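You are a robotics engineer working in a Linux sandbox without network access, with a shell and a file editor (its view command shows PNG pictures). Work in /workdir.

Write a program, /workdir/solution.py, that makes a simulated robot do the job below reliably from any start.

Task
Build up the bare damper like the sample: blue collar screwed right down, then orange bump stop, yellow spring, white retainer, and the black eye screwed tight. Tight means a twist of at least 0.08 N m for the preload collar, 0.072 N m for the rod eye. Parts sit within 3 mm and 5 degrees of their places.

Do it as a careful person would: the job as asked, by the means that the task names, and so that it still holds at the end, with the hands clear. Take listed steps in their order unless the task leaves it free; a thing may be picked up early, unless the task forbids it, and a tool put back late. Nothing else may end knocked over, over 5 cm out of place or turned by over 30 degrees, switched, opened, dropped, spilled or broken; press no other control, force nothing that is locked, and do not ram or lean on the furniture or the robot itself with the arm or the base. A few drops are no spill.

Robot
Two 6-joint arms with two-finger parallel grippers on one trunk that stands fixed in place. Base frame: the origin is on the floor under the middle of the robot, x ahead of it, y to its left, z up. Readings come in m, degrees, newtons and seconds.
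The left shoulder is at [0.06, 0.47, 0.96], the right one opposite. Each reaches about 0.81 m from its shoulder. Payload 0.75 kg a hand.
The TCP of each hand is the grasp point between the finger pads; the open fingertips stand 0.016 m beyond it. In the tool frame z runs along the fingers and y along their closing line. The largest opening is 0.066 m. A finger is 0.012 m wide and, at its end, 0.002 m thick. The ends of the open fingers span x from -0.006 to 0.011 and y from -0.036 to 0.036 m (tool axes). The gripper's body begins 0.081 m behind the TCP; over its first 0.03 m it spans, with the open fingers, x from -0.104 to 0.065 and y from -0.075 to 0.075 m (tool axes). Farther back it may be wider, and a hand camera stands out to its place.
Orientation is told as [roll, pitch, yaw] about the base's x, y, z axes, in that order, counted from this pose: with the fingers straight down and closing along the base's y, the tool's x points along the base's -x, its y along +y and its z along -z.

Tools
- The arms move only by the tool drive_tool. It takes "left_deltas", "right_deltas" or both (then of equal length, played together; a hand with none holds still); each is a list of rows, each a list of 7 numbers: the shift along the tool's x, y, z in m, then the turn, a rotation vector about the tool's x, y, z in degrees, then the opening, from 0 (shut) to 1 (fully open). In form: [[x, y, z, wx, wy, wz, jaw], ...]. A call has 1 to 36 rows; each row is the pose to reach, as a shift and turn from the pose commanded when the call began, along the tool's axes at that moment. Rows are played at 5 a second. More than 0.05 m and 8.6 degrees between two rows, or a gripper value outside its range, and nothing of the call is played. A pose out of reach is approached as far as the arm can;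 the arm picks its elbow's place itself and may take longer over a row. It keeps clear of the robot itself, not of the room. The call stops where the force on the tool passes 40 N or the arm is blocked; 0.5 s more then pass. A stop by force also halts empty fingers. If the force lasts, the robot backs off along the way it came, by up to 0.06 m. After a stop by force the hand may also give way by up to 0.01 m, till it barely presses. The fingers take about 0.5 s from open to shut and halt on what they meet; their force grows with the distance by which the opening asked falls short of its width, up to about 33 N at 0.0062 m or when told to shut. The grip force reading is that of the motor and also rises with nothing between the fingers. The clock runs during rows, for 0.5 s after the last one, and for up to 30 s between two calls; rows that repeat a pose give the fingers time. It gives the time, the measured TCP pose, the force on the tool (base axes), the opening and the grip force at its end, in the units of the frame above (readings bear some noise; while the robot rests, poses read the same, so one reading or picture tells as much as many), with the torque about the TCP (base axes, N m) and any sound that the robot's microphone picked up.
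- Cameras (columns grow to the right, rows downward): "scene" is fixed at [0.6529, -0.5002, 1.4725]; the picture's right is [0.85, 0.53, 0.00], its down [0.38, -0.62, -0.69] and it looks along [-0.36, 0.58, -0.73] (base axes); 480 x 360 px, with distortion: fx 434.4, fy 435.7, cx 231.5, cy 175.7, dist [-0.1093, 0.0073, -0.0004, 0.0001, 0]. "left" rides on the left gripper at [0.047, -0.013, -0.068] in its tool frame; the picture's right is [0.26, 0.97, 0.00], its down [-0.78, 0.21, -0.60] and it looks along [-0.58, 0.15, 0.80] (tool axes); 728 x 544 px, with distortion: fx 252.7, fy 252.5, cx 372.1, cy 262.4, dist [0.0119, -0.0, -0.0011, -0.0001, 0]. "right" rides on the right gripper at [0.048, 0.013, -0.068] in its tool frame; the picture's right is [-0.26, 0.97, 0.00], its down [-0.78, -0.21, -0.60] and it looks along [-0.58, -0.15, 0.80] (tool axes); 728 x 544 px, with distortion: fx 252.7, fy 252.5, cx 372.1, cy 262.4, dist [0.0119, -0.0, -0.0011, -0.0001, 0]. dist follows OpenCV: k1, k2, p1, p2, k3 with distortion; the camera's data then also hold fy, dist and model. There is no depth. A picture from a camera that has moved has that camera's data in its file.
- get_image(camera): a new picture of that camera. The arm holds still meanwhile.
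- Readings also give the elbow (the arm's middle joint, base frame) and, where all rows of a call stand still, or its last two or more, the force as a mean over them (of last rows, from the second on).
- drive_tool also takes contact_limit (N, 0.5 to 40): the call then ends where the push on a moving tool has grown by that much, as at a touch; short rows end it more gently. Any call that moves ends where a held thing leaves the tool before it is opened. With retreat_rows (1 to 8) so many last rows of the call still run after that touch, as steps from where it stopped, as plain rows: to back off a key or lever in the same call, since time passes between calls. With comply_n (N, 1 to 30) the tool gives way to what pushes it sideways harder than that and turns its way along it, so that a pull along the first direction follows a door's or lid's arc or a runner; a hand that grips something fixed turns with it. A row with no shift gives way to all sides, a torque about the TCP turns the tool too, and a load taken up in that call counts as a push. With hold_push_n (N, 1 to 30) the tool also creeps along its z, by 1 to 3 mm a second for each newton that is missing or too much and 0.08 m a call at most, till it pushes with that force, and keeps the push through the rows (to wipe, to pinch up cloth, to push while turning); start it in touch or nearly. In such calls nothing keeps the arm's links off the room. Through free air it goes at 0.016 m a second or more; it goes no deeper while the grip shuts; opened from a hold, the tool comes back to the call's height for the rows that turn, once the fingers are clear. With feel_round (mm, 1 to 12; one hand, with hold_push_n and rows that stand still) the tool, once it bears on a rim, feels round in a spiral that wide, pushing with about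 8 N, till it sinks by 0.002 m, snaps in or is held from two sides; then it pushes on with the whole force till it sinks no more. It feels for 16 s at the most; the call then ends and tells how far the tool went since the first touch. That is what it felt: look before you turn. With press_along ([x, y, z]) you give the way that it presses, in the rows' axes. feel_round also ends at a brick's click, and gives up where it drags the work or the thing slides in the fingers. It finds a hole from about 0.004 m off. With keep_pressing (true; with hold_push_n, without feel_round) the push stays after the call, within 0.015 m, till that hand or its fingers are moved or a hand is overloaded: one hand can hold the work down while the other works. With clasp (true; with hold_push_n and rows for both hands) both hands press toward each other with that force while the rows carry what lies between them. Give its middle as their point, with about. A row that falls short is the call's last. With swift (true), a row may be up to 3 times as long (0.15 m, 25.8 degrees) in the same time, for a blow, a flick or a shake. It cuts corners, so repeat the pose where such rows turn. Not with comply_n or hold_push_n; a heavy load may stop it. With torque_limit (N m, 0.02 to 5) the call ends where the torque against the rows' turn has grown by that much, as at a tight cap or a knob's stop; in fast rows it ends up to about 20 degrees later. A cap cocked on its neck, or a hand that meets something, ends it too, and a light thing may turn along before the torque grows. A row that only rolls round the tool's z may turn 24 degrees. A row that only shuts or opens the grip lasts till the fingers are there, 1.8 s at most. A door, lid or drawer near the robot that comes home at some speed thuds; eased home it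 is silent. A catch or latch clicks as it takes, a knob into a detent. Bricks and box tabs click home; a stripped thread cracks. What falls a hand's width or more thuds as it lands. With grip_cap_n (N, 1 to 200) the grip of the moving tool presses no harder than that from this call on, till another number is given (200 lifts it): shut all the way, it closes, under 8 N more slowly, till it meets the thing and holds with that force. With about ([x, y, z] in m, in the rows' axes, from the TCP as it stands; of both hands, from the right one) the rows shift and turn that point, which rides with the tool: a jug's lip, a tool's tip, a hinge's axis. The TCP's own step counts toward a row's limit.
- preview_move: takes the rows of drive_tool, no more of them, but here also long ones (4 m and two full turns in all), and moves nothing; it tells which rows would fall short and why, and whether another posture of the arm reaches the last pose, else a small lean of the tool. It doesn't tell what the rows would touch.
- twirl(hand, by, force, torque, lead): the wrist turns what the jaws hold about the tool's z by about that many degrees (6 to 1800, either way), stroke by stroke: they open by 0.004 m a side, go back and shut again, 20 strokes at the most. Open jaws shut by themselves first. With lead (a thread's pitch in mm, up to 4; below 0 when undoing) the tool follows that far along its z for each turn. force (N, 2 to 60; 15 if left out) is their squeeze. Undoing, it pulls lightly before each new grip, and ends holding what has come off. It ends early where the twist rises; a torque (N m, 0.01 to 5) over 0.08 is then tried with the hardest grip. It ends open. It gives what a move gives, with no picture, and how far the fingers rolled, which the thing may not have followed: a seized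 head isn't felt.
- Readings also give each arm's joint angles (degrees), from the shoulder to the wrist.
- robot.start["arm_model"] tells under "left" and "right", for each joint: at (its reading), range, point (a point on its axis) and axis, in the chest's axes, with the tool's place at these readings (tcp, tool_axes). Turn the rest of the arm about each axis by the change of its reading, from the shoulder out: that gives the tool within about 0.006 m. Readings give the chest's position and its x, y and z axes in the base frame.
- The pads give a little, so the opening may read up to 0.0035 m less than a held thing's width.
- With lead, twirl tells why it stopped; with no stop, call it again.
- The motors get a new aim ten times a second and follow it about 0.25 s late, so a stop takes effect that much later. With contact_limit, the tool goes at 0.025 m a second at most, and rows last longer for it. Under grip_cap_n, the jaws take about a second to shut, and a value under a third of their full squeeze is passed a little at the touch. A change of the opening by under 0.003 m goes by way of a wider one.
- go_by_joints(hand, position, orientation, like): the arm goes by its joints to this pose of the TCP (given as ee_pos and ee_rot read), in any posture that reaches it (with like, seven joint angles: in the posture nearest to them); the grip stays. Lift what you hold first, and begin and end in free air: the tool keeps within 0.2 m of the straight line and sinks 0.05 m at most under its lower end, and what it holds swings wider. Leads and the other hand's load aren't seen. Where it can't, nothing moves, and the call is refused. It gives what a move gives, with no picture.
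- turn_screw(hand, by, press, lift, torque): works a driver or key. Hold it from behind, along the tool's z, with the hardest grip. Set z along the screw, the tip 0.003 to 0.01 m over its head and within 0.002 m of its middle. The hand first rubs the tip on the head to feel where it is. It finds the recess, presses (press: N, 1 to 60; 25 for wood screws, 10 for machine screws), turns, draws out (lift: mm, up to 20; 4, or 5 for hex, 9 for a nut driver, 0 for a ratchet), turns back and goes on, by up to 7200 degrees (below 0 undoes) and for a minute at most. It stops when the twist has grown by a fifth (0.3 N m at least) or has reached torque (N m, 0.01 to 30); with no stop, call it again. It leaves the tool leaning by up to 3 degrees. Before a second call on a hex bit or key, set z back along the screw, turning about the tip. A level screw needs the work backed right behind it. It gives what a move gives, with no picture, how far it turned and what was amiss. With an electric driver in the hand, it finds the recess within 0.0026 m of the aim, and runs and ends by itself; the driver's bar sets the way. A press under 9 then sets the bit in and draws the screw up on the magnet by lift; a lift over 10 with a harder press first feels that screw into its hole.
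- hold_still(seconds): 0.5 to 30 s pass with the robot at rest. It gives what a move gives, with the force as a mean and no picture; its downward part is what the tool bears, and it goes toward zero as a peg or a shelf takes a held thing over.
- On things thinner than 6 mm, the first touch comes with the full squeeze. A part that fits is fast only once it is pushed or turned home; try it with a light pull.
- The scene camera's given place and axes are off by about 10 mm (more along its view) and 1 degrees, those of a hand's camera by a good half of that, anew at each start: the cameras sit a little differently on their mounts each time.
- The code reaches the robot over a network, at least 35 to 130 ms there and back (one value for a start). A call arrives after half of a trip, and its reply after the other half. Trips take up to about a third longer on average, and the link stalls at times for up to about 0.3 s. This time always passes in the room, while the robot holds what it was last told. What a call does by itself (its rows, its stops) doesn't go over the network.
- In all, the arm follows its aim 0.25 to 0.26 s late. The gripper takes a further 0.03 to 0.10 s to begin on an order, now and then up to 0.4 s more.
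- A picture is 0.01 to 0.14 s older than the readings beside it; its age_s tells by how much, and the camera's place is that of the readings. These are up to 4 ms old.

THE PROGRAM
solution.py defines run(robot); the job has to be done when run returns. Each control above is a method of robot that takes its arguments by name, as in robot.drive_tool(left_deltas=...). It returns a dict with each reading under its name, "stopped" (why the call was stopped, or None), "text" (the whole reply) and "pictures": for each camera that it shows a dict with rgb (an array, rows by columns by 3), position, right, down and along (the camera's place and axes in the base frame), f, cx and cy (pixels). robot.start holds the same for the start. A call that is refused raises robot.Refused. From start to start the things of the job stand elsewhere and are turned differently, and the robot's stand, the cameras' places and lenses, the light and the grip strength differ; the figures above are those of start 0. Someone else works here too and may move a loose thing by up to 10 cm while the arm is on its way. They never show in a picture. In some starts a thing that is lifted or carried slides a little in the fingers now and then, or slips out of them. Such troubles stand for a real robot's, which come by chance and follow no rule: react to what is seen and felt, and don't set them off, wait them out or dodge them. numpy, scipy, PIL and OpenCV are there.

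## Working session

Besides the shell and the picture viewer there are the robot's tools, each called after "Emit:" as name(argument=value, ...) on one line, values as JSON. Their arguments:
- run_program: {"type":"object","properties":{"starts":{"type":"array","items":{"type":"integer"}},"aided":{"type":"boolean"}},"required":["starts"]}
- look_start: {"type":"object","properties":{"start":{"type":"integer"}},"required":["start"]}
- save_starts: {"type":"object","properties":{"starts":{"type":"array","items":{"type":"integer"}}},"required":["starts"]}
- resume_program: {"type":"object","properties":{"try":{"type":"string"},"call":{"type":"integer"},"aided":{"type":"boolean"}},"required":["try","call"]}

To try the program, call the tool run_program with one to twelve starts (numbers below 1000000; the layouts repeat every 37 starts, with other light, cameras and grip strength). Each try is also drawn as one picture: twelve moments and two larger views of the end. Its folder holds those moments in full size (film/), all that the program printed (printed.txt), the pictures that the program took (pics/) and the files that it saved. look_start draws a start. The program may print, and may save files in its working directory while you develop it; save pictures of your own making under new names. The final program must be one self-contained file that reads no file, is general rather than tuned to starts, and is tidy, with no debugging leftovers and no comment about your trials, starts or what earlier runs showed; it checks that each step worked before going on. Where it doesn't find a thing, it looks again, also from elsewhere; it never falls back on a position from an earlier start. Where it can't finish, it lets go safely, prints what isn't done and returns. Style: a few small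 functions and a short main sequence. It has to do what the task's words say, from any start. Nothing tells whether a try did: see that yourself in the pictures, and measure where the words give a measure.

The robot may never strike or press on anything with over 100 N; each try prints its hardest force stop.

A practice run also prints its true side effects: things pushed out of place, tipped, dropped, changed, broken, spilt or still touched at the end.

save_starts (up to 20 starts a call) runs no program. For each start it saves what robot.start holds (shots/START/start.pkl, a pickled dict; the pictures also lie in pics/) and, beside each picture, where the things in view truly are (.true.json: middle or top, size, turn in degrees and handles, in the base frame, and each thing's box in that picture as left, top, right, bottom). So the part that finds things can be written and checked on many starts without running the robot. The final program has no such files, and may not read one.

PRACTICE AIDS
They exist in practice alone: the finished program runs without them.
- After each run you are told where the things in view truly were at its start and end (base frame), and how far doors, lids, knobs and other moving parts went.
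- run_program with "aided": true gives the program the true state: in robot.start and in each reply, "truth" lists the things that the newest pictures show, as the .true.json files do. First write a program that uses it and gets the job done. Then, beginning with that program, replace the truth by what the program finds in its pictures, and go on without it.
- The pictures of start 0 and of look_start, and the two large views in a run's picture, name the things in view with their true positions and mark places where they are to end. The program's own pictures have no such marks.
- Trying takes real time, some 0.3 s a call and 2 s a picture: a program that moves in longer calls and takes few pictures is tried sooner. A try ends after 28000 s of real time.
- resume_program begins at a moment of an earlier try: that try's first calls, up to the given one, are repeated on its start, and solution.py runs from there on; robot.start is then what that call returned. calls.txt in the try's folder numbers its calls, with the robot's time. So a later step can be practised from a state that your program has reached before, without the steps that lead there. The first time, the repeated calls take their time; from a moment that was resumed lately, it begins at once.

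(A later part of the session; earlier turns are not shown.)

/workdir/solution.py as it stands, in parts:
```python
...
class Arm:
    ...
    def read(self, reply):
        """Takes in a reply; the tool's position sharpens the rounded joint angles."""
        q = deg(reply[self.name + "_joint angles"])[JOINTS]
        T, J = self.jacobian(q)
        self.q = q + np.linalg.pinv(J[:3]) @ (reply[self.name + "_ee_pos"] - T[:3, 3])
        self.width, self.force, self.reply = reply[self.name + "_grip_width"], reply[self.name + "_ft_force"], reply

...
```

Emit:
run_program(starts=[303,304,305,306,307,308,309,310], aided=false)

```text
start 303: the program ran to its end; ended at 823 s after 381 calls; force stops 0; side effects: none; picture: runs/045_start303/film.png
truly, at the start (base frame, m): bump stop middle [0.324, 0.1, 0.756], turned 142.0 degrees; coil spring middle [0.497, 0.148, 0.787], turned 178.0 degrees; spring retainer middle [0.461, -0.078, 0.754], turned -39.0 degrees; preload collar middle [0.51, 0.097, 0.754], turned -178.0 degrees; rod eye middle [0.349, -0.108, 0.765], turned 16.0 degrees; narrow model wheel middle [0.575, -0.085, 0.771], turned -40.0 degrees; wide model wheel middle [0.58, -0.19, 0.776], turned -90.0 degrees; cooling head middle [0.41, -0.405, 0.764], turned -90.0 degrees; model shock absorber middle [0.567, 0.1, 0.757], turned -90.0 degrees; shock absorber rod middle [0.592, 0.1, 0.757], slid to -0.0 (shut 0.0, open 0.011); silencer middle [0.515, -0.378, 0.757], turned -90.0 degrees; narrow model wheel middle [0.68, -0.085, 0.771], turned -15.0 degrees; hub carrier middle [0.568, 0.188, 0.766], turned -120.0 degrees; model shock absorber middle [0.567, 0.135, 0.757], turned -90.0 degrees; hub carrier middle [0.568, 0.236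, 0.766], turned -70.0 degrees; wide model wheel middle [0.685, -0.19, 0.776], turned -65.0 degrees
truly, at the end (base frame, m): bump stop middle [0.435, 0.01, 0.844], turned -157.0 degrees; coil spring middle [0.435, 0.01, 0.833], turned 168.0 degrees; spring retainer middle [0.435, 0.01, 0.869], turned 105.0 degrees; preload collar middle [0.435, 0.01, 0.791], turned -160.0 degrees; rod eye middle [0.435, 0.01, 0.889], turned -46.0 degrees; cooling head middle [0.41, -0.405, 0.764], turned -90.0 degrees; cylinder liner middle [0.39, -0.475, 0.755], turned -90.0 degrees; silencer middle [0.515, -0.378, 0.757], turned -90.0 degrees
truly, parts that move: shock absorber rod slides from 0 (shut) to 11 (open) mm: -0 at the start, -0 to -0 on the way, -0 at the end; tester switch slides from 0 (shut) to 10 (open) mm: 0 at the start, 0 to 0 on the way, 0 at the end; tester knob turns from 0 (shut) to 135 (open) degrees: 45 at the start, 45 to 45 on the way, 45 at the end; servo arm turns from -70 (shut) to 70 (open) degrees: 20 at the start, 20 to 20 on the way, 20 at the end
The damper is built up.

start 304: the program ran to its end; ended at 755 s after 380 calls; force stops 0; side effects: none; picture: runs/045_start304/film.png
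truly, at the start (base frame, m): bump stop middle [0.294, 0.051, 0.756], turned 130.0 degrees; coil spring middle [0.451, 0.218, 0.787], turned -142.0 degrees; spring retainer middle [0.391, -0.06, 0.754], turned 134.0 degrees; preload collar middle [0.449, 0.118, 0.754], turned 126.0 degrees; rod eye middle [0.326, -0.1, 0.765], turned 68.0 degrees; narrow model wheel middle [0.575, -0.085, 0.771], turned -40.0 degrees; wide model wheel middle [0.58, -0.19, 0.776], turned -90.0 degrees
truly, at the end (base frame, m): bump stop middle [0.435, 0.01, 0.844], turned -110.0 degrees; coil spring middle [0.435, 0.011, 0.833], turned -161.0 degrees; spring retainer middle [0.435, 0.01, 0.869], turned 112.0 degrees; preload collar middle [0.435, 0.01, 0.791], turned 87.0 degrees; rod eye middle [0.435, 0.01, 0.889], turned 0.0 degrees; cooling head middle [0.41, -0.405, 0.764], turned -90.0 degrees; cylinder liner middle [0.39, -0.475, 0.755], turned -90.0 degrees; silencer middle [0.515, -0.378, 0.757], turned -90.0 degrees
truly, parts that move: shock absorber rod slides from 0 (shut) to 11 (open) mm: -0 at the start, -0 to -0 on the way, -0 at the end; tester switch slides from 0 (shut) to 10 (open) mm: 0 at the start, 0 to 0 on the way, 0 at the end; tester knob turns from 0 (shut) to 135 (open) degrees: 45 at the start, 45 to 45 on the way, 45 at the end; servo arm turns from -70 (shut) to 70 (open) degrees: 20 at the start, 20 to 20 on the way, 20 at the end
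The damper is built up.

start 305: the program ran to its end; ended at 747 s after 384 calls; force stops 0; side effects: none; picture: runs/045_start305/film.png
truly, at the start (base frame, m): bump stop middle [0.407, -0.007, 0.756], turned 24.0 degrees; coil spring middle [0.418, 0.041, 0.787], turned 96.0 degrees; spring retainer middle [0.388, -0.112, 0.754], turned 10.0 degrees; preload collar middle [0.377, 0.092, 0.754], turned 6.0 degrees; rod eye middle [0.372, -0.035, 0.765], turned 115.0 degrees; narrow model wheel middle [0.625, -0.135, 0.771], turned -40.0 degrees; wide model wheel middle [0.63, -0.24, 0.776], turned -90.0 degrees; cooling head middle [0.46, -0.455, 0.764], turned -90.0 degrees
truly, at the end (base frame, m): bump stop middle [0.485, -0.04, 0.844], turned 63.0 degrees; coil spring middle [0.485, -0.04, 0.833], turned 75.0 degrees; spring retainer middle [0.485, -0.04, 0.869], turned 19.0 degrees; preload collar middle [0.485, -0.04, 0.791], turned 11.0 degrees; rod eye middle [0.485, -0.04, 0.889], turned -6.0 degrees; cooling head middle [0.46, -0.455, 0.764], turned -90.0 degrees; cylinder liner middle [0.44, -0.525, 0.755], turned -90.0 degrees; silencer middle [0.565, -0.428, 0.757], turned -90.0 degrees
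truly, parts that move: shock absorber rod slides from 0 (shut) to 11 (open) mm: -0 at the start, -0 to -0 on the way, -0 at the end; tester switch slides from 0 (shut) to 10 (open) mm: 0 at the start, 0 to 0 on the way, 0 at the end; tester knob turns from 0 (shut) to 135 (open) degrees: 45 at the start, 45 to 45 on the way, 45 at the end; servo arm turns from -70 (shut) to 70 (open) degrees: 20 at the start, 20 to 20 on the way, 20 at the end; top desk cabinet drawer slides from 0 (shut) to 315 (open) mm: 0 at the start, 0 to 0 on the way, 0 at the end
The damper is built up.

start 306: the program ran to its end; ended at 874 s after 396 calls; force stops 0; side effects: none; picture: runs/045_start306/film.png
truly, at the start (base frame, m): bump stop middle [0.318, 0.037, 0.756], turned 158.0 degrees; coil spring middle [0.402, -0.053, 0.787], turned -101.0 degrees; spring retainer middle [0.346, -0.324, 0.754], turned -148.0 degrees; preload collar middle [0.335, -0.105, 0.754], turned 67.0 degrees; rod eye middle [0.363, -0.271, 0.765], turned 126.0 degrees; wheel nut middle [0.565, 0.085, 0.78], turned -70.0 degrees; hub carrier middle [0.567, 0.038, 0.766], turned -120.0 degrees; hub carrier middle [0.568, 0.086, 0.766], turned -70.0 degrees; model shock absorber middle [0.567, -0.015, 0.757], turned -90.0 degrees; model shock absorber middle [0.567, -0.05, 0.757], turned -90.0 degrees; shock absorber rod middle [0.592, -0.015, 0.757], slid to -0.0 (shut 0.0, open 0.011); shock absorber rod middle [0.592, -0.05, 0.757], slid to -0.0 (shut 0.0, open 0.011); narrow model wheel middle [0.575, -0.235, 0.771], turned -40.0 degrees; wide model wheel middle [0.58, -0.34, 0.776], turned -90.0 degrees; tester switch middle [0.64, 0.01, 0.78], slid to 0.0 (shut 0.0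, open 0.01); cooling head middle [0.41, -0.555, 0.764], turned -90.0 degrees
truly, at the end (base frame, m): bump stop middle [0.435, -0.14, 0.844], turned 117.0 degrees; coil spring middle [0.434, -0.14, 0.833], turned -92.0 degrees; spring retainer middle [0.435, -0.14, 0.869], turned -152.0 degrees; preload collar middle [0.435, -0.14, 0.791], turned 26.0 degrees; rod eye middle [0.435, -0.14, 0.889], turned 84.0 degrees; cooling head middle [0.41, -0.555, 0.764], turned -90.0 degrees; cylinder liner middle [0.39, -0.625, 0.755], turned -90.0 degrees; silencer middle [0.515, -0.528, 0.757], turned -90.0 degrees; wide model wheel middle [0.58, -0.34, 0.776], turned -90.0 degrees
truly, parts that move: shock absorber rod slides from 0 (shut) to 11 (open) mm: -0 at the start, -0 to -0 on the way, -0 at the end; tester switch slides from 0 (shut) to 10 (open) mm: 0 at the start, 0 to 0 on the way, 0 at the end; tester knob turns from 0 (shut) to 135 (open) degrees: 45 at the start, 45 to 45 on the way, 45 at the end; servo arm turns from -70 (shut) to 70 (open) degrees: 20 at the start, 20 to 20 on the way, 20 at the end; top desk cabinet drawer slides from 0 (shut) to 315 (open) mm: 0 at the start, 0 to 0 on the way, 0 at the end; second desk cabinet drawer slides from 0 (shut) to 315 (open) mm: 0 at the start, 0 to 0 on the way, 0 at the end
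The orange bump stop: it is not where it was.
The damper is built up.

start 307: the program ran to its end; ended at 811 s after 427 calls; force stops 0; side effects: none; picture: runs/045_start307/film.png
truly, at the start (base frame, m): bump stop middle [0.387, 0.034, 0.756], turned 115.0 degrees; coil spring middle [0.398, 0.214, 0.787], turned 138.0 degrees; spring retainer middle [0.394, -0.189, 0.754], turned 61.0 degrees; preload collar middle [0.449, 0.088, 0.754], turned 82.0 degrees; rod eye middle [0.39, -0.051, 0.765], turned -131.0 degrees; model shock absorber middle [0.617, 0.135, 0.757], turned -90.0 degrees; model shock absorber middle [0.617, 0.1, 0.757], turned -90.0 degrees; hub carrier middle [0.618, 0.188, 0.766], turned -120.0 degrees; hub carrier middle [0.618, 0.236, 0.766], turned -70.0 degrees; shock absorber rod middle [0.642, 0.135, 0.757], slid to -0.0 (shut 0.0, open 0.011); shock absorber rod middle [0.642, 0.1, 0.757], slid to -0.0 (shut 0.0, open 0.011); tester switch middle [0.69, 0.16, 0.78], slid to 0.0 (shut 0.0, open 0.01); narrow model wheel middle [0.625, -0.085, 0.771], turned -40.0 degrees
truly, at the end (base frame, m): bump stop middle [0.485, 0.01, 0.844], turned 166.0 degrees; coil spring middle [0.485, 0.009, 0.833], turned 125.0 degrees; spring retainer middle [0.485, 0.01, 0.869], turned 128.0 degrees; preload collar middle [0.485, 0.01, 0.791], turned 78.0 degrees; rod eye middle [0.485, 0.01, 0.889], turned 149.0 degrees; cooling head middle [0.46, -0.405, 0.764], turned -90.0 degrees; cylinder liner middle [0.44, -0.475, 0.755], turned -90.0 degrees; silencer middle [0.565, -0.378, 0.757], turned -90.0 degrees
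truly, parts that move: shock absorber rod slides from 0 (shut) to 11 (open) mm: -0 at the start, -0 to -0 on the way, -0 at the end; tester switch slides from 0 (shut) to 10 (open) mm: 0 at the start, 0 to 0 on the way, 0 at the end; servo arm turns from -70 (shut) to 70 (open) degrees: 20 at the start, 20 to 20 on the way, 20 at the end; tester knob turns from 0 (shut) to 135 (open) degrees: 45 at the start, 45 to 45 on the way, 45 at the end; top desk cabinet drawer slides from 0 (shut) to 315 (open) mm: 0 at the start, 0 to 0 on the way, 0 at the end
The yellow spring: it slid in the fingers.
The damper is built up.

start 308: the program ran to its end; ended at 755 s after 388 calls; force stops 0; side effects: none; picture: runs/045_start308/film.png
truly, at the start (base frame, m): bump stop middle [0.46, 0.026, 0.756], turned 102.0 degrees; coil spring middle [0.364, 0.11, 0.787], turned -163.0 degrees; spring retainer middle [0.481, -0.142, 0.754], turned -147.0 degrees; preload collar middle [0.443, 0.077, 0.754], turned 60.0 degrees; rod eye middle [0.412, -0.101, 0.765], turned -79.0 degrees
truly, at the end (base frame, m): bump stop middle [0.485, -0.04, 0.844], turned 141.0 degrees; coil spring middle [0.485, -0.04, 0.833], turned 179.0 degrees; spring retainer middle [0.485, -0.04, 0.869], turned -103.0 degrees; preload collar middle [0.485, -0.04, 0.791], turned 35.0 degrees; rod eye middle [0.485, -0.04, 0.889], turned 167.0 degrees; cooling head middle [0.46, -0.455, 0.764], turned -90.0 degrees; cylinder liner middle [0.44, -0.525, 0.755], turned -90.0 degrees; silencer middle [0.565, -0.428, 0.757], turned -90.0 degrees
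truly, parts that move: shock absorber rod slides from 0 (shut) to 11 (open) mm: -0 at the start, -0 to -0 on the way, -0 at the end; tester switch slides from 0 (shut) to 10 (open) mm: 0 at the start, 0 to 0 on the way, 0 at the end; tester knob turns from 0 (shut) to 135 (open) degrees: 45 at the start, 45 to 45 on the way, 45 at the end; servo arm turns from -70 (shut) to 70 (open) degrees: 20 at the start, 20 to 20 on the way, 20 at the end
The damper is built up.

start 309: the program ran to its end; ended at 768 s after 400 calls; force stops 0; side effects: none; picture: runs/045_start309/film.png
truly, at the start (base frame, m): bump stop middle [0.402, -0.03, 0.756], turned 52.0 degrees; coil spring middle [0.365, 0.157, 0.787], turned 107.0 degrees; spring retainer middle [0.553, -0.203, 0.754], turned 110.0 degrees; preload collar middle [0.382, 0.067, 0.754], turned -24.0 degrees; rod eye middle [0.493, -0.184, 0.765], turned -98.0 degrees; wheel nut middle [0.442, 0.216, 0.78], turned -75.0 degrees; wheel nut middle [0.41, 0.247, 0.78], turned -25.0 degrees; hub carrier middle [0.445, 0.216, 0.766], turned -75.0 degrees; hub carrier middle [0.411, 0.25, 0.766], turned -25.0 degrees; model shock absorber middle [0.482, 0.178, 0.757], turned -45.0 degrees; model shock absorber middle [0.507, 0.153, 0.757], turned -45.0 degrees; shock absorber rod middle [0.5, 0.196, 0.757], slid to -0.0 (shut 0.0, open 0.011); tester switch middle [0.516, 0.247, 0.78], slid to 0.0 (shut 0.0, open 0.01); shock absorber rod middle [0.525, 0.171, 0.757], slid to -0.0 (shut 0.0, open 0.011); tester knob middle [0.541, 0.265, 0.782], turned to 45.0 degrees (shut 0.0, open 135.0); drive shaft middle [0.402, 0.345, 0.753], turned -49.0 degrees
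truly, at the end (base frame, m): bump stop middle [0.477, -0.004, 0.844], turned 77.0 degrees; coil spring middle [0.477, -0.003, 0.833], turned 129.0 degrees; spring retainer middle [0.477, -0.003, 0.869], turned -156.0 degrees; preload collar middle [0.477, -0.004, 0.791], turned -37.0 degrees; rod eye middle [0.477, -0.004, 0.889], turned 174.0 degrees; drive shaft middle [0.402, 0.345, 0.753], turned -49.0 degrees; drive shaft middle [0.417, 0.361, 0.753], turned -39.0 degrees; gearbox cover middle [0.332, 0.57, 0.761], turned -139.0 degrees; hub carrier middle [0.411, 0.25, 0.766], turned -25.0 degrees; model rear wing middle [0.488, 0.417, 0.781], turned 39.0 degrees; hub carrier middle [0.445, 0.216, 0.766], turned -75.0 degrees; tester knob middle [0.541, 0.265, 0.782], turned to 45.0 degrees (shut 0.0, open 135.0); nine volt battery middle [0.564, 0.311, 0.778], turned -45.0 degrees; model shock absorber middle [0.482, 0.178, 0.757], turned -45.0 degrees; servo tester middle [0.549, 0.273, 0.763], turned -45.0 degrees
truly, parts that move: shock absorber rod slides from 0 (shut) to 11 (open) mm: -0 at the start, -0 to -0 on the way, -0 at the end; tester switch slides from 0 (shut) to 10 (open) mm: 0 at the start, 0 to 0 on the way, 0 at the end; tester knob turns from 0 (shut) to 135 (open) degrees: 45 at the start, 45 to 45 on the way, 45 at the end; servo arm turns from -70 (shut) to 70 (open) degrees: 20 at the start, 20 to 20 on the way, 20 at the end
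The damper is built up.

start 310: the program ran to its end; ended at 770 s after 376 calls; force stops 0; side effects: none; picture: runs/045_start310/film.png
truly, at the start (base frame, m): bump stop middle [0.335, 0.07, 0.756], turned -84.0 degrees; coil spring middle [0.47, 0.048, 0.787], turned 79.0 degrees; spring retainer middle [0.353, -0.141, 0.754], turned 39.0 degrees; preload collar middle [0.302, 0.019, 0.754], turned 171.0 degrees; rod eye middle [0.286, -0.112, 0.765], turned 158.0 degrees; hub carrier middle [0.567, 0.139, 0.766], turned -120.0 degrees; hub carrier middle [0.568, 0.186, 0.766], turned -70.0 degrees; model shock absorber middle [0.567, 0.085, 0.757], turned -90.0 degrees; model shock absorber middle [0.567, 0.05, 0.757], turned -90.0 degrees; narrow model wheel middle [0.575, -0.135, 0.771], turned -40.0 degrees; wide model wheel middle [0.58, -0.24, 0.776], turned -90.0 degrees; shock absorber rod middle [0.592, 0.085, 0.757], slid to -0.0 (shut 0.0, open 0.011); shock absorber rod middle [0.592, 0.05, 0.757], slid to -0.0 (shut 0.0, open 0.011); tester switch middle [0.64, 0.11, 0.78], slid to 0.0 (shut 0.0, open 0.01); cooling head middle [0.41, -0.455, 0.764], turned -90.0 degrees; tester knob middle [0.67, 0.105, 0.782], turned to 45.0 degrees (shut 0.0, open 135.0)
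truly, at the end (base frame, m): bump stop middle [0.435, -0.04, 0.844], turned -66.0 degrees; coil spring middle [0.435, -0.04, 0.833], turned 60.0 degrees; spring retainer middle [0.435, -0.04, 0.869], turned 40.0 degrees; preload collar middle [0.435, -0.04, 0.791], turned 67.0 degrees; rod eye middle [0.435, -0.04, 0.889], turned -62.0 degrees; cooling head middle [0.41, -0.455, 0.764], turned -90.0 degrees; cylinder liner middle [0.39, -0.525, 0.755], turned -90.0 degrees; silencer middle [0.515, -0.428, 0.757], turned -90.0 degrees
truly, parts that move: shock absorber rod slides from 0 (shut) to 11 (open) mm: -0 at the start, -0 to -0 on the way, -0 at the end; tester switch slides from 0 (shut) to 10 (open) mm: 0 at the start, 0 to 0 on the way, 0 at the end; tester knob turns from 0 (shut) to 135 (open) degrees: 45 at the start, 45 to 45 on the way, 45 at the end; servo arm turns from -70 (shut) to 70 (open) degrees: 20 at the start, 20 to 20 on the way, 20 at the end; top desk cabinet drawer slides from 0 (shut) to 315 (open) mm: 0 at the start, 0 to 0 on the way, 0 at the end
The damper is built up.
```

```bash
cd /workdir && md5sum solution.py final_045.py && ls runs | tail -10
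```

```text
6a033bfb66312bbd5cf0f0db044842d0  solution.py
6a033bfb66312bbd5cf0f0db044842d0  final_045.py
044_start116
044_start117
045_start303
045_start304
045_start305
045_start306
045_start307
045_start308
045_start309
045_start310
```

Emit:
run_program(starts=[311,312,313,314,315,316,317,318], aided=false)

```text
start 311: the program ran to its end; ended at 883 s after 447 calls; force stops 0; side effects: none; picture: runs/046_start311/film.png
truly, at the start (base frame, m): bump stop middle [0.349, 0.037, 0.756], turned 59.0 degrees; coil spring middle [0.443, 0.165, 0.787], turned 143.0 degrees; spring retainer middle [0.37, -0.135, 0.754], turned 149.0 degrees; preload collar middle [0.435, 0.059, 0.754], turned 171.0 degrees; rod eye middle [0.324, -0.121, 0.765], turned 113.0 degrees; hub carrier middle [0.567, 0.139, 0.766], turned -120.0 degrees; hub carrier middle [0.568, 0.186, 0.766], turned -70.0 degrees; model shock absorber middle [0.567, 0.085, 0.757], turned -90.0 degrees; model shock absorber middle [0.567, 0.05, 0.757], turned -90.0 degrees; shock absorber rod middle [0.592, 0.085, 0.757], slid to -0.0 (shut 0.0, open 0.011); shock absorber rod middle [0.592, 0.05, 0.757], slid to -0.0 (shut 0.0, open 0.011); tester switch middle [0.64, 0.11, 0.78], slid to 0.0 (shut 0.0, open 0.01); narrow model wheel middle [0.575, -0.135, 0.771], turned -40.0 degrees; wide model wheel middle [0.58, -0.24, 0.776], turned -90.0 degrees; drive shaft middle [0.628, 0.26, 0.753], turned -94.0 degrees; tester knob middle [0.67, 0.105, 0.782], turned to 45.0 degrees (shut 0.0, open 135.0)
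truly, at the end (base frame, m): bump stop middle [0.435, -0.04, 0.844], turned 77.0 degrees; coil spring middle [0.436, -0.04, 0.833], turned 123.0 degrees; spring retainer middle [0.435, -0.04, 0.869], turned 157.0 degrees; preload collar middle [0.435, -0.04, 0.791], turned -150.0 degrees; rod eye middle [0.435, -0.04, 0.889], turned -42.0 degrees; cooling head middle [0.41, -0.455, 0.764], turned -90.0 degrees; cylinder liner middle [0.39, -0.525, 0.755], turned -90.0 degrees; silencer middle [0.515, -0.428, 0.757], turned -90.0 degrees
truly, parts that move: shock absorber rod slides from 0 (shut) to 11 (open) mm: -0 at the start, -0 to -0 on the way, -0 at the end; tester switch slides from 0 (shut) to 10 (open) mm: 0 at the start, 0 to 0 on the way, 0 at the end; tester knob turns from 0 (shut) to 135 (open) degrees: 45 at the start, 45 to 45 on the way, 45 at the end; servo arm turns from -70 (shut) to 70 (open) degrees: 20 at the start, 20 to 20 on the way, 20 at the end; top desk cabinet drawer slides from 0 (shut) to 315 (open) mm: 0 at the start, 0 to 0 on the way, 0 at the end; second desk cabinet drawer slides from 0 (shut) to 315 (open) mm: 0 at the start, 0 to 0 on the way, 0 at the end
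The white retainer: it is not where it was.
The damper is built up.

start 312: the program ran to its end; ended at 827 s after 392 calls; force stops 0; side effects: none; picture: runs/046_start312/film.png
truly, at the start (base frame, m): bump stop middle [0.436, 0.051, 0.756], turned -107.0 degrees; coil spring middle [0.504, 0.103, 0.787], turned 14.0 degrees; spring retainer middle [0.449, -0.128, 0.754], turned 90.0 degrees; preload collar middle [0.398, 0.197, 0.754], turned -24.0 degrees; rod eye middle [0.479, 0.034, 0.765], turned 52.0 degrees
truly, at the end (base frame, m): bump stop middle [0.485, -0.04, 0.844], turned -68.0 degrees; coil spring middle [0.486, -0.039, 0.833], turned 4.0 degrees; spring retainer middle [0.485, -0.04, 0.869], turned 65.0 degrees; preload collar middle [0.485, -0.04, 0.791], turned -175.0 degrees; rod eye middle [0.485, -0.04, 0.889], turned -111.0 degrees; cooling head middle [0.46, -0.455, 0.764], turned -90.0 degrees; cylinder liner middle [0.44, -0.525, 0.755], turned -90.0 degrees; silencer middle [0.565, -0.428, 0.757], turned -90.0 degrees
truly, parts that move: shock absorber rod slides from 0 (shut) to 11 (open) mm: -0 at the start, -0 to -0 on the way, -0 at the end; tester switch slides from 0 (shut) to 10 (open) mm: 0 at the start, 0 to 0 on the way, 0 at the end; tester knob turns from 0 (shut) to 135 (open) degrees: 45 at the start, 45 to 45 on the way, 45 at the end; servo arm turns from -70 (shut) to 70 (open) degrees: 20 at the start, 20 to 20 on the way, 20 at the end; top desk cabinet drawer slides from 0 (shut) to 315 (open) mm: 0 at the start, 0 to 0 on the way, 0 at the end
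The damper is built up.

start 313: the program ran to its end; ended at 791 s after 384 calls; force stops 0; side effects: none; picture: runs/046_start313/film.png
truly, at the start (base frame, m): bump stop middle [0.236, 0.094, 0.756], turned 153.0 degrees; coil spring middle [0.343, 0.047, 0.787], turned -65.0 degrees; spring retainer middle [0.548, -0.002, 0.754], turned 132.0 degrees; preload collar middle [0.519, 0.136, 0.754], turned 76.0 degrees; rod eye middle [0.36, 0.161, 0.765], turned 10.0 degrees; wheel nut middle [0.41, 0.318, 0.78], turned -25.0 degrees; wheel nut middle [0.442, 0.287, 0.78], turned -75.0 degrees; hub carrier middle [0.411, 0.321, 0.766], turned -25.0 degrees; hub carrier middle [0.445, 0.287, 0.766], turned -75.0 degrees; model shock absorber middle [0.482, 0.249, 0.757], turned -45.0 degrees; tester switch middle [0.516, 0.318, 0.78], slid to 0.0 (shut 0.0, open 0.01); shock absorber rod middle [0.5, 0.267, 0.757], slid to -0.0 (shut 0.0, open 0.011); model shock absorber middle [0.507, 0.224, 0.757], turned -45.0 degrees; tester knob middle [0.541, 0.336, 0.782], turned to 45.0 degrees (shut 0.0, open 135.0); shock absorber rod middle [0.525, 0.242, 0.757], slid to -0.0 (shut 0.0, open 0.011); drive shaft middle [0.401, 0.416, 0.753], turned -49.0 degrees
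truly, at the end (base frame, m): bump stop middle [0.477, 0.067, 0.844], turned -98.0 degrees; coil spring middle [0.477, 0.067, 0.833], turned -50.0 degrees; spring retainer middle [0.478, 0.067, 0.869], turned -164.0 degrees; preload collar middle [0.477, 0.067, 0.791], turned 70.0 degrees; rod eye middle [0.477, 0.067, 0.889], turned -56.0 degrees; drive shaft middle [0.401, 0.416, 0.753], turned -49.0 degrees; hub carrier middle [0.411, 0.321, 0.766], turned -25.0 degrees; drive shaft middle [0.417, 0.432, 0.753], turned -39.0 degrees; hub carrier middle [0.445, 0.287, 0.766], turned -75.0 degrees; model rear wing middle [0.488, 0.488, 0.781], turned 39.0 degrees; tester switch middle [0.516, 0.318, 0.78], slid to 0.0 (shut 0.0, open 0.01); gearbox cover middle [0.332, 0.641, 0.761], turned -139.0 degrees; model shock absorber middle [0.482, 0.249, 0.757], turned -45.0 degrees; tester knob middle [0.541, 0.336, 0.782], turned to 45.0 degrees (shut 0.0, open 135.0); shock absorber rod middle [0.5, 0.267, 0.757], slid to -0.0 (shut 0.0, open 0.011); nine volt battery middle [0.564, 0.382, 0.778], turned -45.0 degrees
truly, parts that move: tester switch slides from 0 (shut) to 10 (open) mm: 0 at the start, 0 to 0 on the way, 0 at the end; shock absorber rod slides from 0 (shut) to 11 (open) mm: -0 at the start, -0 to -0 on the way, -0 at the end; tester knob turns from 0 (shut) to 135 (open) degrees: 45 at the start, 45 to 45 on the way, 45 at the end; servo arm turns from -70 (shut) to 70 (open) degrees: 20 at the start, 20 to 20 on the way, 20 at the end; top desk cabinet drawer slides from 0 (shut) to 315 (open) mm: 0 at the start, 0 to 0 on the way, 0 at the end
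The damper is built up.

start 314: the program ran to its end; ended at 738 s after 341 calls; force stops 0; side effects: none; picture: runs/046_start314/film.png
truly, at the start (base frame, m): bump stop middle [0.396, 0.189, 0.756], turned 83.0 degrees; coil spring middle [0.46, 0.224, 0.787], turned 18.0 degrees; spring retainer middle [0.381, -0.045, 0.754], turned 24.0 degrees; preload collar middle [0.461, 0.041, 0.754], turned -102.0 degrees; rod eye middle [0.362, -0.219, 0.765], turned -82.0 degrees; narrow model wheel middle [0.625, -0.135, 0.771], turned -40.0 degrees; wide model wheel middle [0.63, -0.24, 0.776], turned -90.0 degrees; model shock absorber middle [0.617, 0.05, 0.757], turned -90.0 degrees; model shock absorber middle [0.617, 0.085, 0.757], turned -90.0 degrees; shock absorber rod middle [0.642, 0.05, 0.757], slid to -0.0 (shut 0.0, open 0.011); shock absorber rod middle [0.642, 0.085, 0.757], slid to -0.0 (shut 0.0, open 0.011)
truly, at the end (base frame, m): bump stop middle [0.485, -0.04, 0.844], turned 132.0 degrees; coil spring middle [0.486, -0.04, 0.833], turned 30.0 degrees; spring retainer middle [0.485, -0.04, 0.869], turned -47.0 degrees; preload collar middle [0.485, -0.04, 0.791], turned -77.0 degrees; rod eye middle [0.485, -0.04, 0.889], turned 93.0 degrees; cooling head middle [0.46, -0.455, 0.764], turned -90.0 degrees; cylinder liner middle [0.44, -0.525, 0.755], turned -90.0 degrees; silencer middle [0.565, -0.428, 0.757], turned -90.0 degrees
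truly, parts that move: shock absorber rod slides from 0 (shut) to 11 (open) mm: -0 at the start, -0 to -0 on the way, -0 at the end; tester switch slides from 0 (shut) to 10 (open) mm: 0 at the start, 0 to 0 on the way, 0 at the end; tester knob turns from 0 (shut) to 135 (open) degrees: 45 at the start, 45 to 45 on the way, 45 at the end; servo arm turns from -70 (shut) to 70 (open) degrees: 20 at the start, 20 to 20 on the way, 20 at the end
The damper is built up.

start 315: the program ran to its end; ended at 856 s after 418 calls; force stops 0; side effects: none; picture: runs/046_start315/film.png
truly, at the start (base frame, m): bump stop middle [0.371, 0.007, 0.756], turned 178.0 degrees; coil spring middle [0.348, 0.176, 0.787], turned -34.0 degrees; spring retainer middle [0.329, -0.103, 0.754], turned -32.0 degrees; preload collar middle [0.412, 0.1, 0.754], turned 142.0 degrees; rod eye middle [0.301, -0.185, 0.765], turned 51.0 degrees; narrow model wheel middle [0.575, -0.135, 0.771], turned -40.0 degrees
truly, at the end (base frame, m): bump stop middle [0.435, -0.04, 0.844], turned -152.0 degrees; coil spring middle [0.435, -0.04, 0.833], turned -75.0 degrees; spring retainer middle [0.435, -0.04, 0.869], turned -100.0 degrees; preload collar middle [0.435, -0.04, 0.791], turned 132.0 degrees; rod eye middle [0.435, -0.04, 0.889], turned -87.0 degrees; cooling head middle [0.41, -0.455, 0.764], turned -90.0 degrees; cylinder liner middle [0.39, -0.525, 0.755], turned -90.0 degrees; silencer middle [0.515, -0.428, 0.757], turned -90.0 degrees
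truly, parts that move: shock absorber rod slides from 0 (shut) to 11 (open) mm: -0 at the start, -0 to -0 on the way, -0 at the end; tester switch slides from 0 (shut) to 10 (open) mm: 0 at the start, 0 to 0 on the way, 0 at the end; tester knob turns from 0 (shut) to 135 (open) degrees: 45 at the start, 45 to 45 on the way, 45 at the end; servo arm turns from -70 (shut) to 70 (open) degrees: 20 at the start, 20 to 20 on the way, 20 at the end
The blue collar: it is not where it was.
The damper is built up.

start 316: the program ran to its end; ended at 861 s after 390 calls; force stops 0; side effects: none; picture: runs/046_start316/film.png
truly, at the start (base frame, m): bump stop middle [0.281, -0.101, 0.756], turned 154.0 degrees; coil spring middle [0.308, 0.091, 0.787], turned 58.0 degrees; spring retainer middle [0.38, -0.254, 0.754], turned 42.0 degrees; preload collar middle [0.335, -0.063, 0.754], turned -85.0 degrees; rod eye middle [0.339, -0.177, 0.765], turned -64.0 degrees; hub carrier middle [0.567, 0.038, 0.766], turned -120.0 degrees; model shock absorber middle [0.567, -0.015, 0.757], turned -90.0 degrees; hub carrier middle [0.568, 0.086, 0.766], turned -70.0 degrees; model shock absorber middle [0.567, -0.05, 0.757], turned -90.0 degrees; shock absorber rod middle [0.592, -0.015, 0.757], slid to -0.0 (shut 0.0, open 0.011); shock absorber rod middle [0.592, -0.05, 0.757], slid to -0.0 (shut 0.0, open 0.011); tester switch middle [0.64, 0.01, 0.78], slid to 0.0 (shut 0.0, open 0.01)
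truly, at the end (base frame, m): bump stop middle [0.435, -0.14, 0.844], turned -133.0 degrees; coil spring middle [0.435, -0.14, 0.833], turned 21.0 degrees; spring retainer middle [0.435, -0.14, 0.869], turned 45.0 degrees; preload collar middle [0.435, -0.14, 0.791], turned -130.0 degrees; rod eye middle [0.435, -0.14, 0.889], turned -170.0 degrees; cooling head middle [0.41, -0.555, 0.764], turned -90.0 degrees; cylinder liner middle [0.39, -0.625, 0.755], turned -90.0 degrees; silencer middle [0.515, -0.528, 0.757], turned -90.0 degrees; wide model wheel middle [0.58, -0.34, 0.776], turned -90.0 degrees
truly, parts that move: shock absorber rod slides from 0 (shut) to 11 (open) mm: -0 at the start, -0 to -0 on the way, -0 at the end; tester switch slides from 0 (shut) to 10 (open) mm: 0 at the start, 0 to 0 on the way, 0 at the end; tester knob turns from 0 (shut) to 135 (open) degrees: 45 at the start, 45 to 45 on the way, 45 at the end; servo arm turns from -70 (shut) to 70 (open) degrees: 20 at the start, 20 to 20 on the way, 20 at the end; top desk cabinet drawer slides from 0 (shut) to 315 (open) mm: 0 at the start, 0 to 0 on the way, 0 at the end
The orange bump stop: it is not where it was.
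The damper is built up.

start 317: the program ran to its end; ended at 734 s after 356 calls; force stops 0; side effects: none; picture: runs/046_start317/film.png
truly, at the start (base frame, m): bump stop middle [0.396, -0.04, 0.756], turned 58.0 degrees; coil spring middle [0.527, 0.005, 0.787], turned 13.0 degrees; spring retainer middle [0.387, -0.286, 0.754], turned -89.0 degrees; preload collar middle [0.45, -0.013, 0.754], turned -172.0 degrees; rod eye middle [0.421, -0.093, 0.765], turned 41.0 degrees; hub carrier middle [0.618, 0.088, 0.766], turned -120.0 degrees; hub carrier middle [0.618, 0.136, 0.766], turned -70.0 degrees; model shock absorber middle [0.617, 0.035, 0.757], turned -90.0 degrees; model shock absorber middle [0.617, 0.0, 0.757], turned -90.0 degrees; shock absorber rod middle [0.642, 0.035, 0.757], slid to -0.0 (shut 0.0, open 0.011); shock absorber rod middle [0.642, 0.0, 0.757], slid to -0.0 (shut 0.0, open 0.011); tester switch middle [0.69, 0.06, 0.78], slid to 0.0 (shut 0.0, open 0.01)
truly, at the end (base frame, m): bump stop middle [0.485, -0.09, 0.844], turned 76.0 degrees; coil spring middle [0.485, -0.091, 0.833], turned 37.0 degrees; spring retainer middle [0.485, -0.09, 0.869], turned -170.0 degrees; preload collar middle [0.485, -0.09, 0.791], turned -120.0 degrees; rod eye middle [0.485, -0.09, 0.889], turned -13.0 degrees; cooling head middle [0.46, -0.505, 0.764], turned -90.0 degrees; cylinder liner middle [0.44, -0.575, 0.755], turned -90.0 degrees; silencer middle [0.565, -0.478, 0.757], turned -90.0 degrees
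truly, parts that move: shock absorber rod slides from 0 (shut) to 11 (open) mm: -0 at the start, -0 to -0 on the way, -0 at the end; tester switch slides from 0 (shut) to 10 (open) mm: 0 at the start, 0 to 0 on the way, 0 at the end; tester knob turns from 0 (shut) to 135 (open) degrees: 45 at the start, 45 to 45 on the way, 45 at the end; servo arm turns from -70 (shut) to 70 (open) degrees: 20 at the start, 20 to 20 on the way, 20 at the end; top desk cabinet drawer slides from 0 (shut) to 315 (open) mm: 0 at the start, 0 to 0 on the way, 0 at the end; second desk cabinet drawer slides from 0 (shut) to 315 (open) mm: 0 at the start, 0 to 0 on the way, 0 at the end
The damper is built up.

start 318: the program ran to its end; ended at 856 s after 414 calls; force stops 0; side effects: none; picture: runs/046_start318/film.png
truly, at the start (base frame, m): bump stop middle [0.374, -0.023, 0.756], turned -14.0 degrees; coil spring middle [0.416, 0.154, 0.787], turned 173.0 degrees; spring retainer middle [0.476, -0.089, 0.754], turned -112.0 degrees; preload collar middle [0.463, 0.082, 0.754], turned -30.0 degrees; rod eye middle [0.416, -0.083, 0.765], turned 36.0 degrees; wheel nut middle [0.41, 0.247, 0.78], turned -25.0 degrees; wheel nut middle [0.442, 0.216, 0.78], turned -75.0 degrees; hub carrier middle [0.411, 0.25, 0.766], turned -25.0 degrees; hub carrier middle [0.445, 0.216, 0.766], turned -75.0 degrees; model shock absorber middle [0.482, 0.178, 0.757], turned -45.0 degrees; tester switch middle [0.516, 0.247, 0.78], slid to 0.0 (shut 0.0, open 0.01); shock absorber rod middle [0.5, 0.196, 0.757], slid to -0.0 (shut 0.0, open 0.011); model shock absorber middle [0.507, 0.153, 0.757], turned -45.0 degrees; drive shaft middle [0.402, 0.345, 0.753],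 turned -49.0 degrees; tester knob middle [0.541, 0.265, 0.782], turned to 45.0 degrees (shut 0.0, open 135.0); shock absorber rod middle [0.525, 0.171, 0.757], slid to -0.0 (shut 0.0, open 0.011)
truly, at the end (base frame, m): bump stop middle [0.477, -0.004, 0.844], turned 8.0 degrees; coil spring middle [0.478, -0.004, 0.833], turned 146.0 degrees; spring retainer middle [0.478, -0.004, 0.869], turned -173.0 degrees; preload collar middle [0.477, -0.004, 0.791], turned -95.0 degrees; rod eye middle [0.477, -0.004, 0.889], turned -34.0 degrees; drive shaft middle [0.402, 0.345, 0.753], turned -49.0 degrees; drive shaft middle [0.417, 0.361, 0.753], turned -39.0 degrees; gearbox cover middle [0.332, 0.57, 0.761], turned -139.0 degrees; hub carrier middle [0.411, 0.25, 0.766], turned -25.0 degrees; model rear wing middle [0.488, 0.417, 0.781], turned 39.0 degrees; hub carrier middle [0.445, 0.216, 0.766], turned -75.0 degrees; tester switch middle [0.516, 0.247, 0.78], slid to 0.0 (shut 0.0, open 0.01); tester knob middle [0.541, 0.265, 0.782], turned to 45.0 degrees (shut 0.0, open 135.0); nine volt battery middle [0.564, 0.311, 0.778], turned -45.0 degrees; model shock absorber middle [0.482, 0.178, 0.757], turned -45.0 degrees; shock absorber rod middle [0.5, 0.196, 0.757], slid to -0.0 (shut 0.0, open 0.011)
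truly, parts that move: tester switch slides from 0 (shut) to 10 (open) mm: 0 at the start, 0 to 0 on the way, 0 at the end; shock absorber rod slides from 0 (shut) to 11 (open) mm: -0 at the start, -0 to -0 on the way, -0 at the end; tester knob turns from 0 (shut) to 135 (open) degrees: 45 at the start, 45 to 45 on the way, 45 at the end; top desk cabinet drawer slides from 0 (shut) to 315 (open) mm: 0 at the start, 0 to 0 on the way, 0 at the end
The damper is built up.
```

```bash
cd /workdir && md5sum solution.py final_045.py && cat runs/04[56]*/printed.txt | sort | uniq -c
```

```text
6a033bfb66312bbd5cf0f0db044842d0  solution.py
6a033bfb66312bbd5cf0f0db044842d0  final_045.py
      1 The blue collar: it is not where it was.
     16 The damper is built up.
      2 The orange bump stop: it is not where it was.
      1 The white retainer: it is not where it was.
      1 The yellow spring: it slid in the fingers.
```

View /workdir/runs/046_start318/film.png

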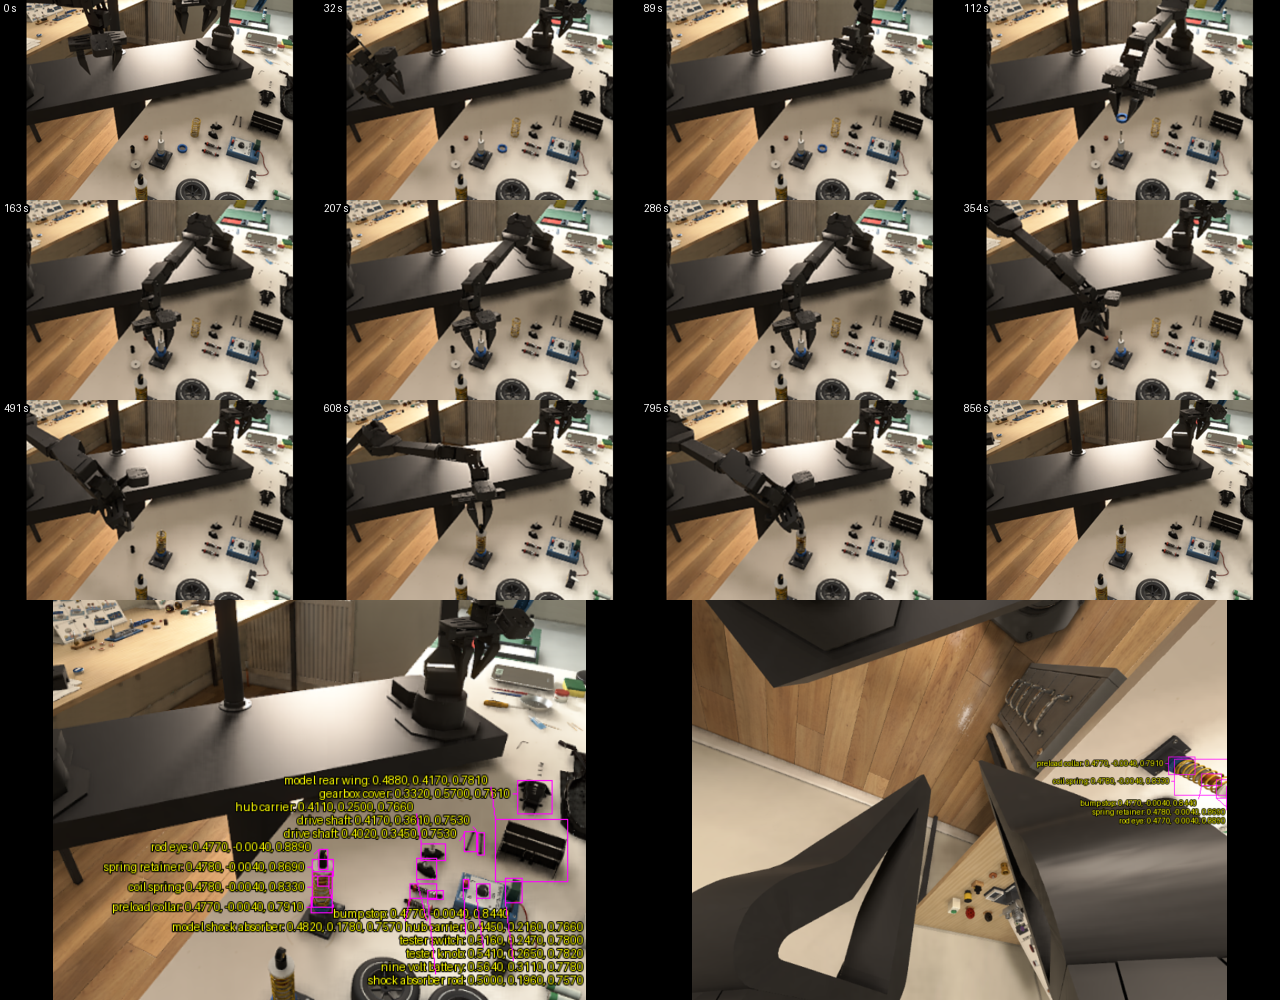

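```bash
cd /workdir && md5sum solution.py final_045.py && wc -l solution.py && python3 -c "import ast;ast.parse(open('solution.py').read());print('parses')" && grep -nE "open\(|truth|pickle|\.save\(|imwrite|np\.load" solution.py; ls runs | tail -20
```

```text
6a033bfb66312bbd5cf0f0db044842d0  solution.py
6a033bfb66312bbd5cf0f0db044842d0  final_045.py
1384 solution.py
parses
044_start114
044_start115
044_start116
044_start117
045_start303
045_start304
045_start305
045_start306
045_start307
045_start308
045_start309
045_start310
046_start311
046_start312
046_start313
046_start314
046_start315
046_start316
046_start317
046_start318
```

```bash
cd /workdir && for d in runs/045_* runs/046_*; do echo "== $d"; cat $d/printed.txt | cut -c1-200; done
```

```text
== runs/045_start303
The damper is built up.
== runs/045_start304
The damper is built up.
== runs/045_start305
The damper is built up.
== runs/045_start306
The orange bump stop: it is not where it was.
The damper is built up.
== runs/045_start307
The yellow spring: it slid in the fingers.
The damper is built up.
== runs/045_start308
The damper is built up.
== runs/045_start309
The damper is built up.
== runs/045_start310
The damper is built up.
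== runs/046_start311
The white retainer: it is not where it was.
The damper is built up.
== runs/046_start312
The damper is built up.
== runs/046_start313
The damper is built up.
== runs/046_start314
The damper is built up.
== runs/046_start315
The blue collar: it is not where it was.
The damper is built up.
== runs/046_start316
The orange bump stop: it is not where it was.
The damper is built up.
== runs/046_start317
The damper is built up.
== runs/046_start318
The damper is built up.
```

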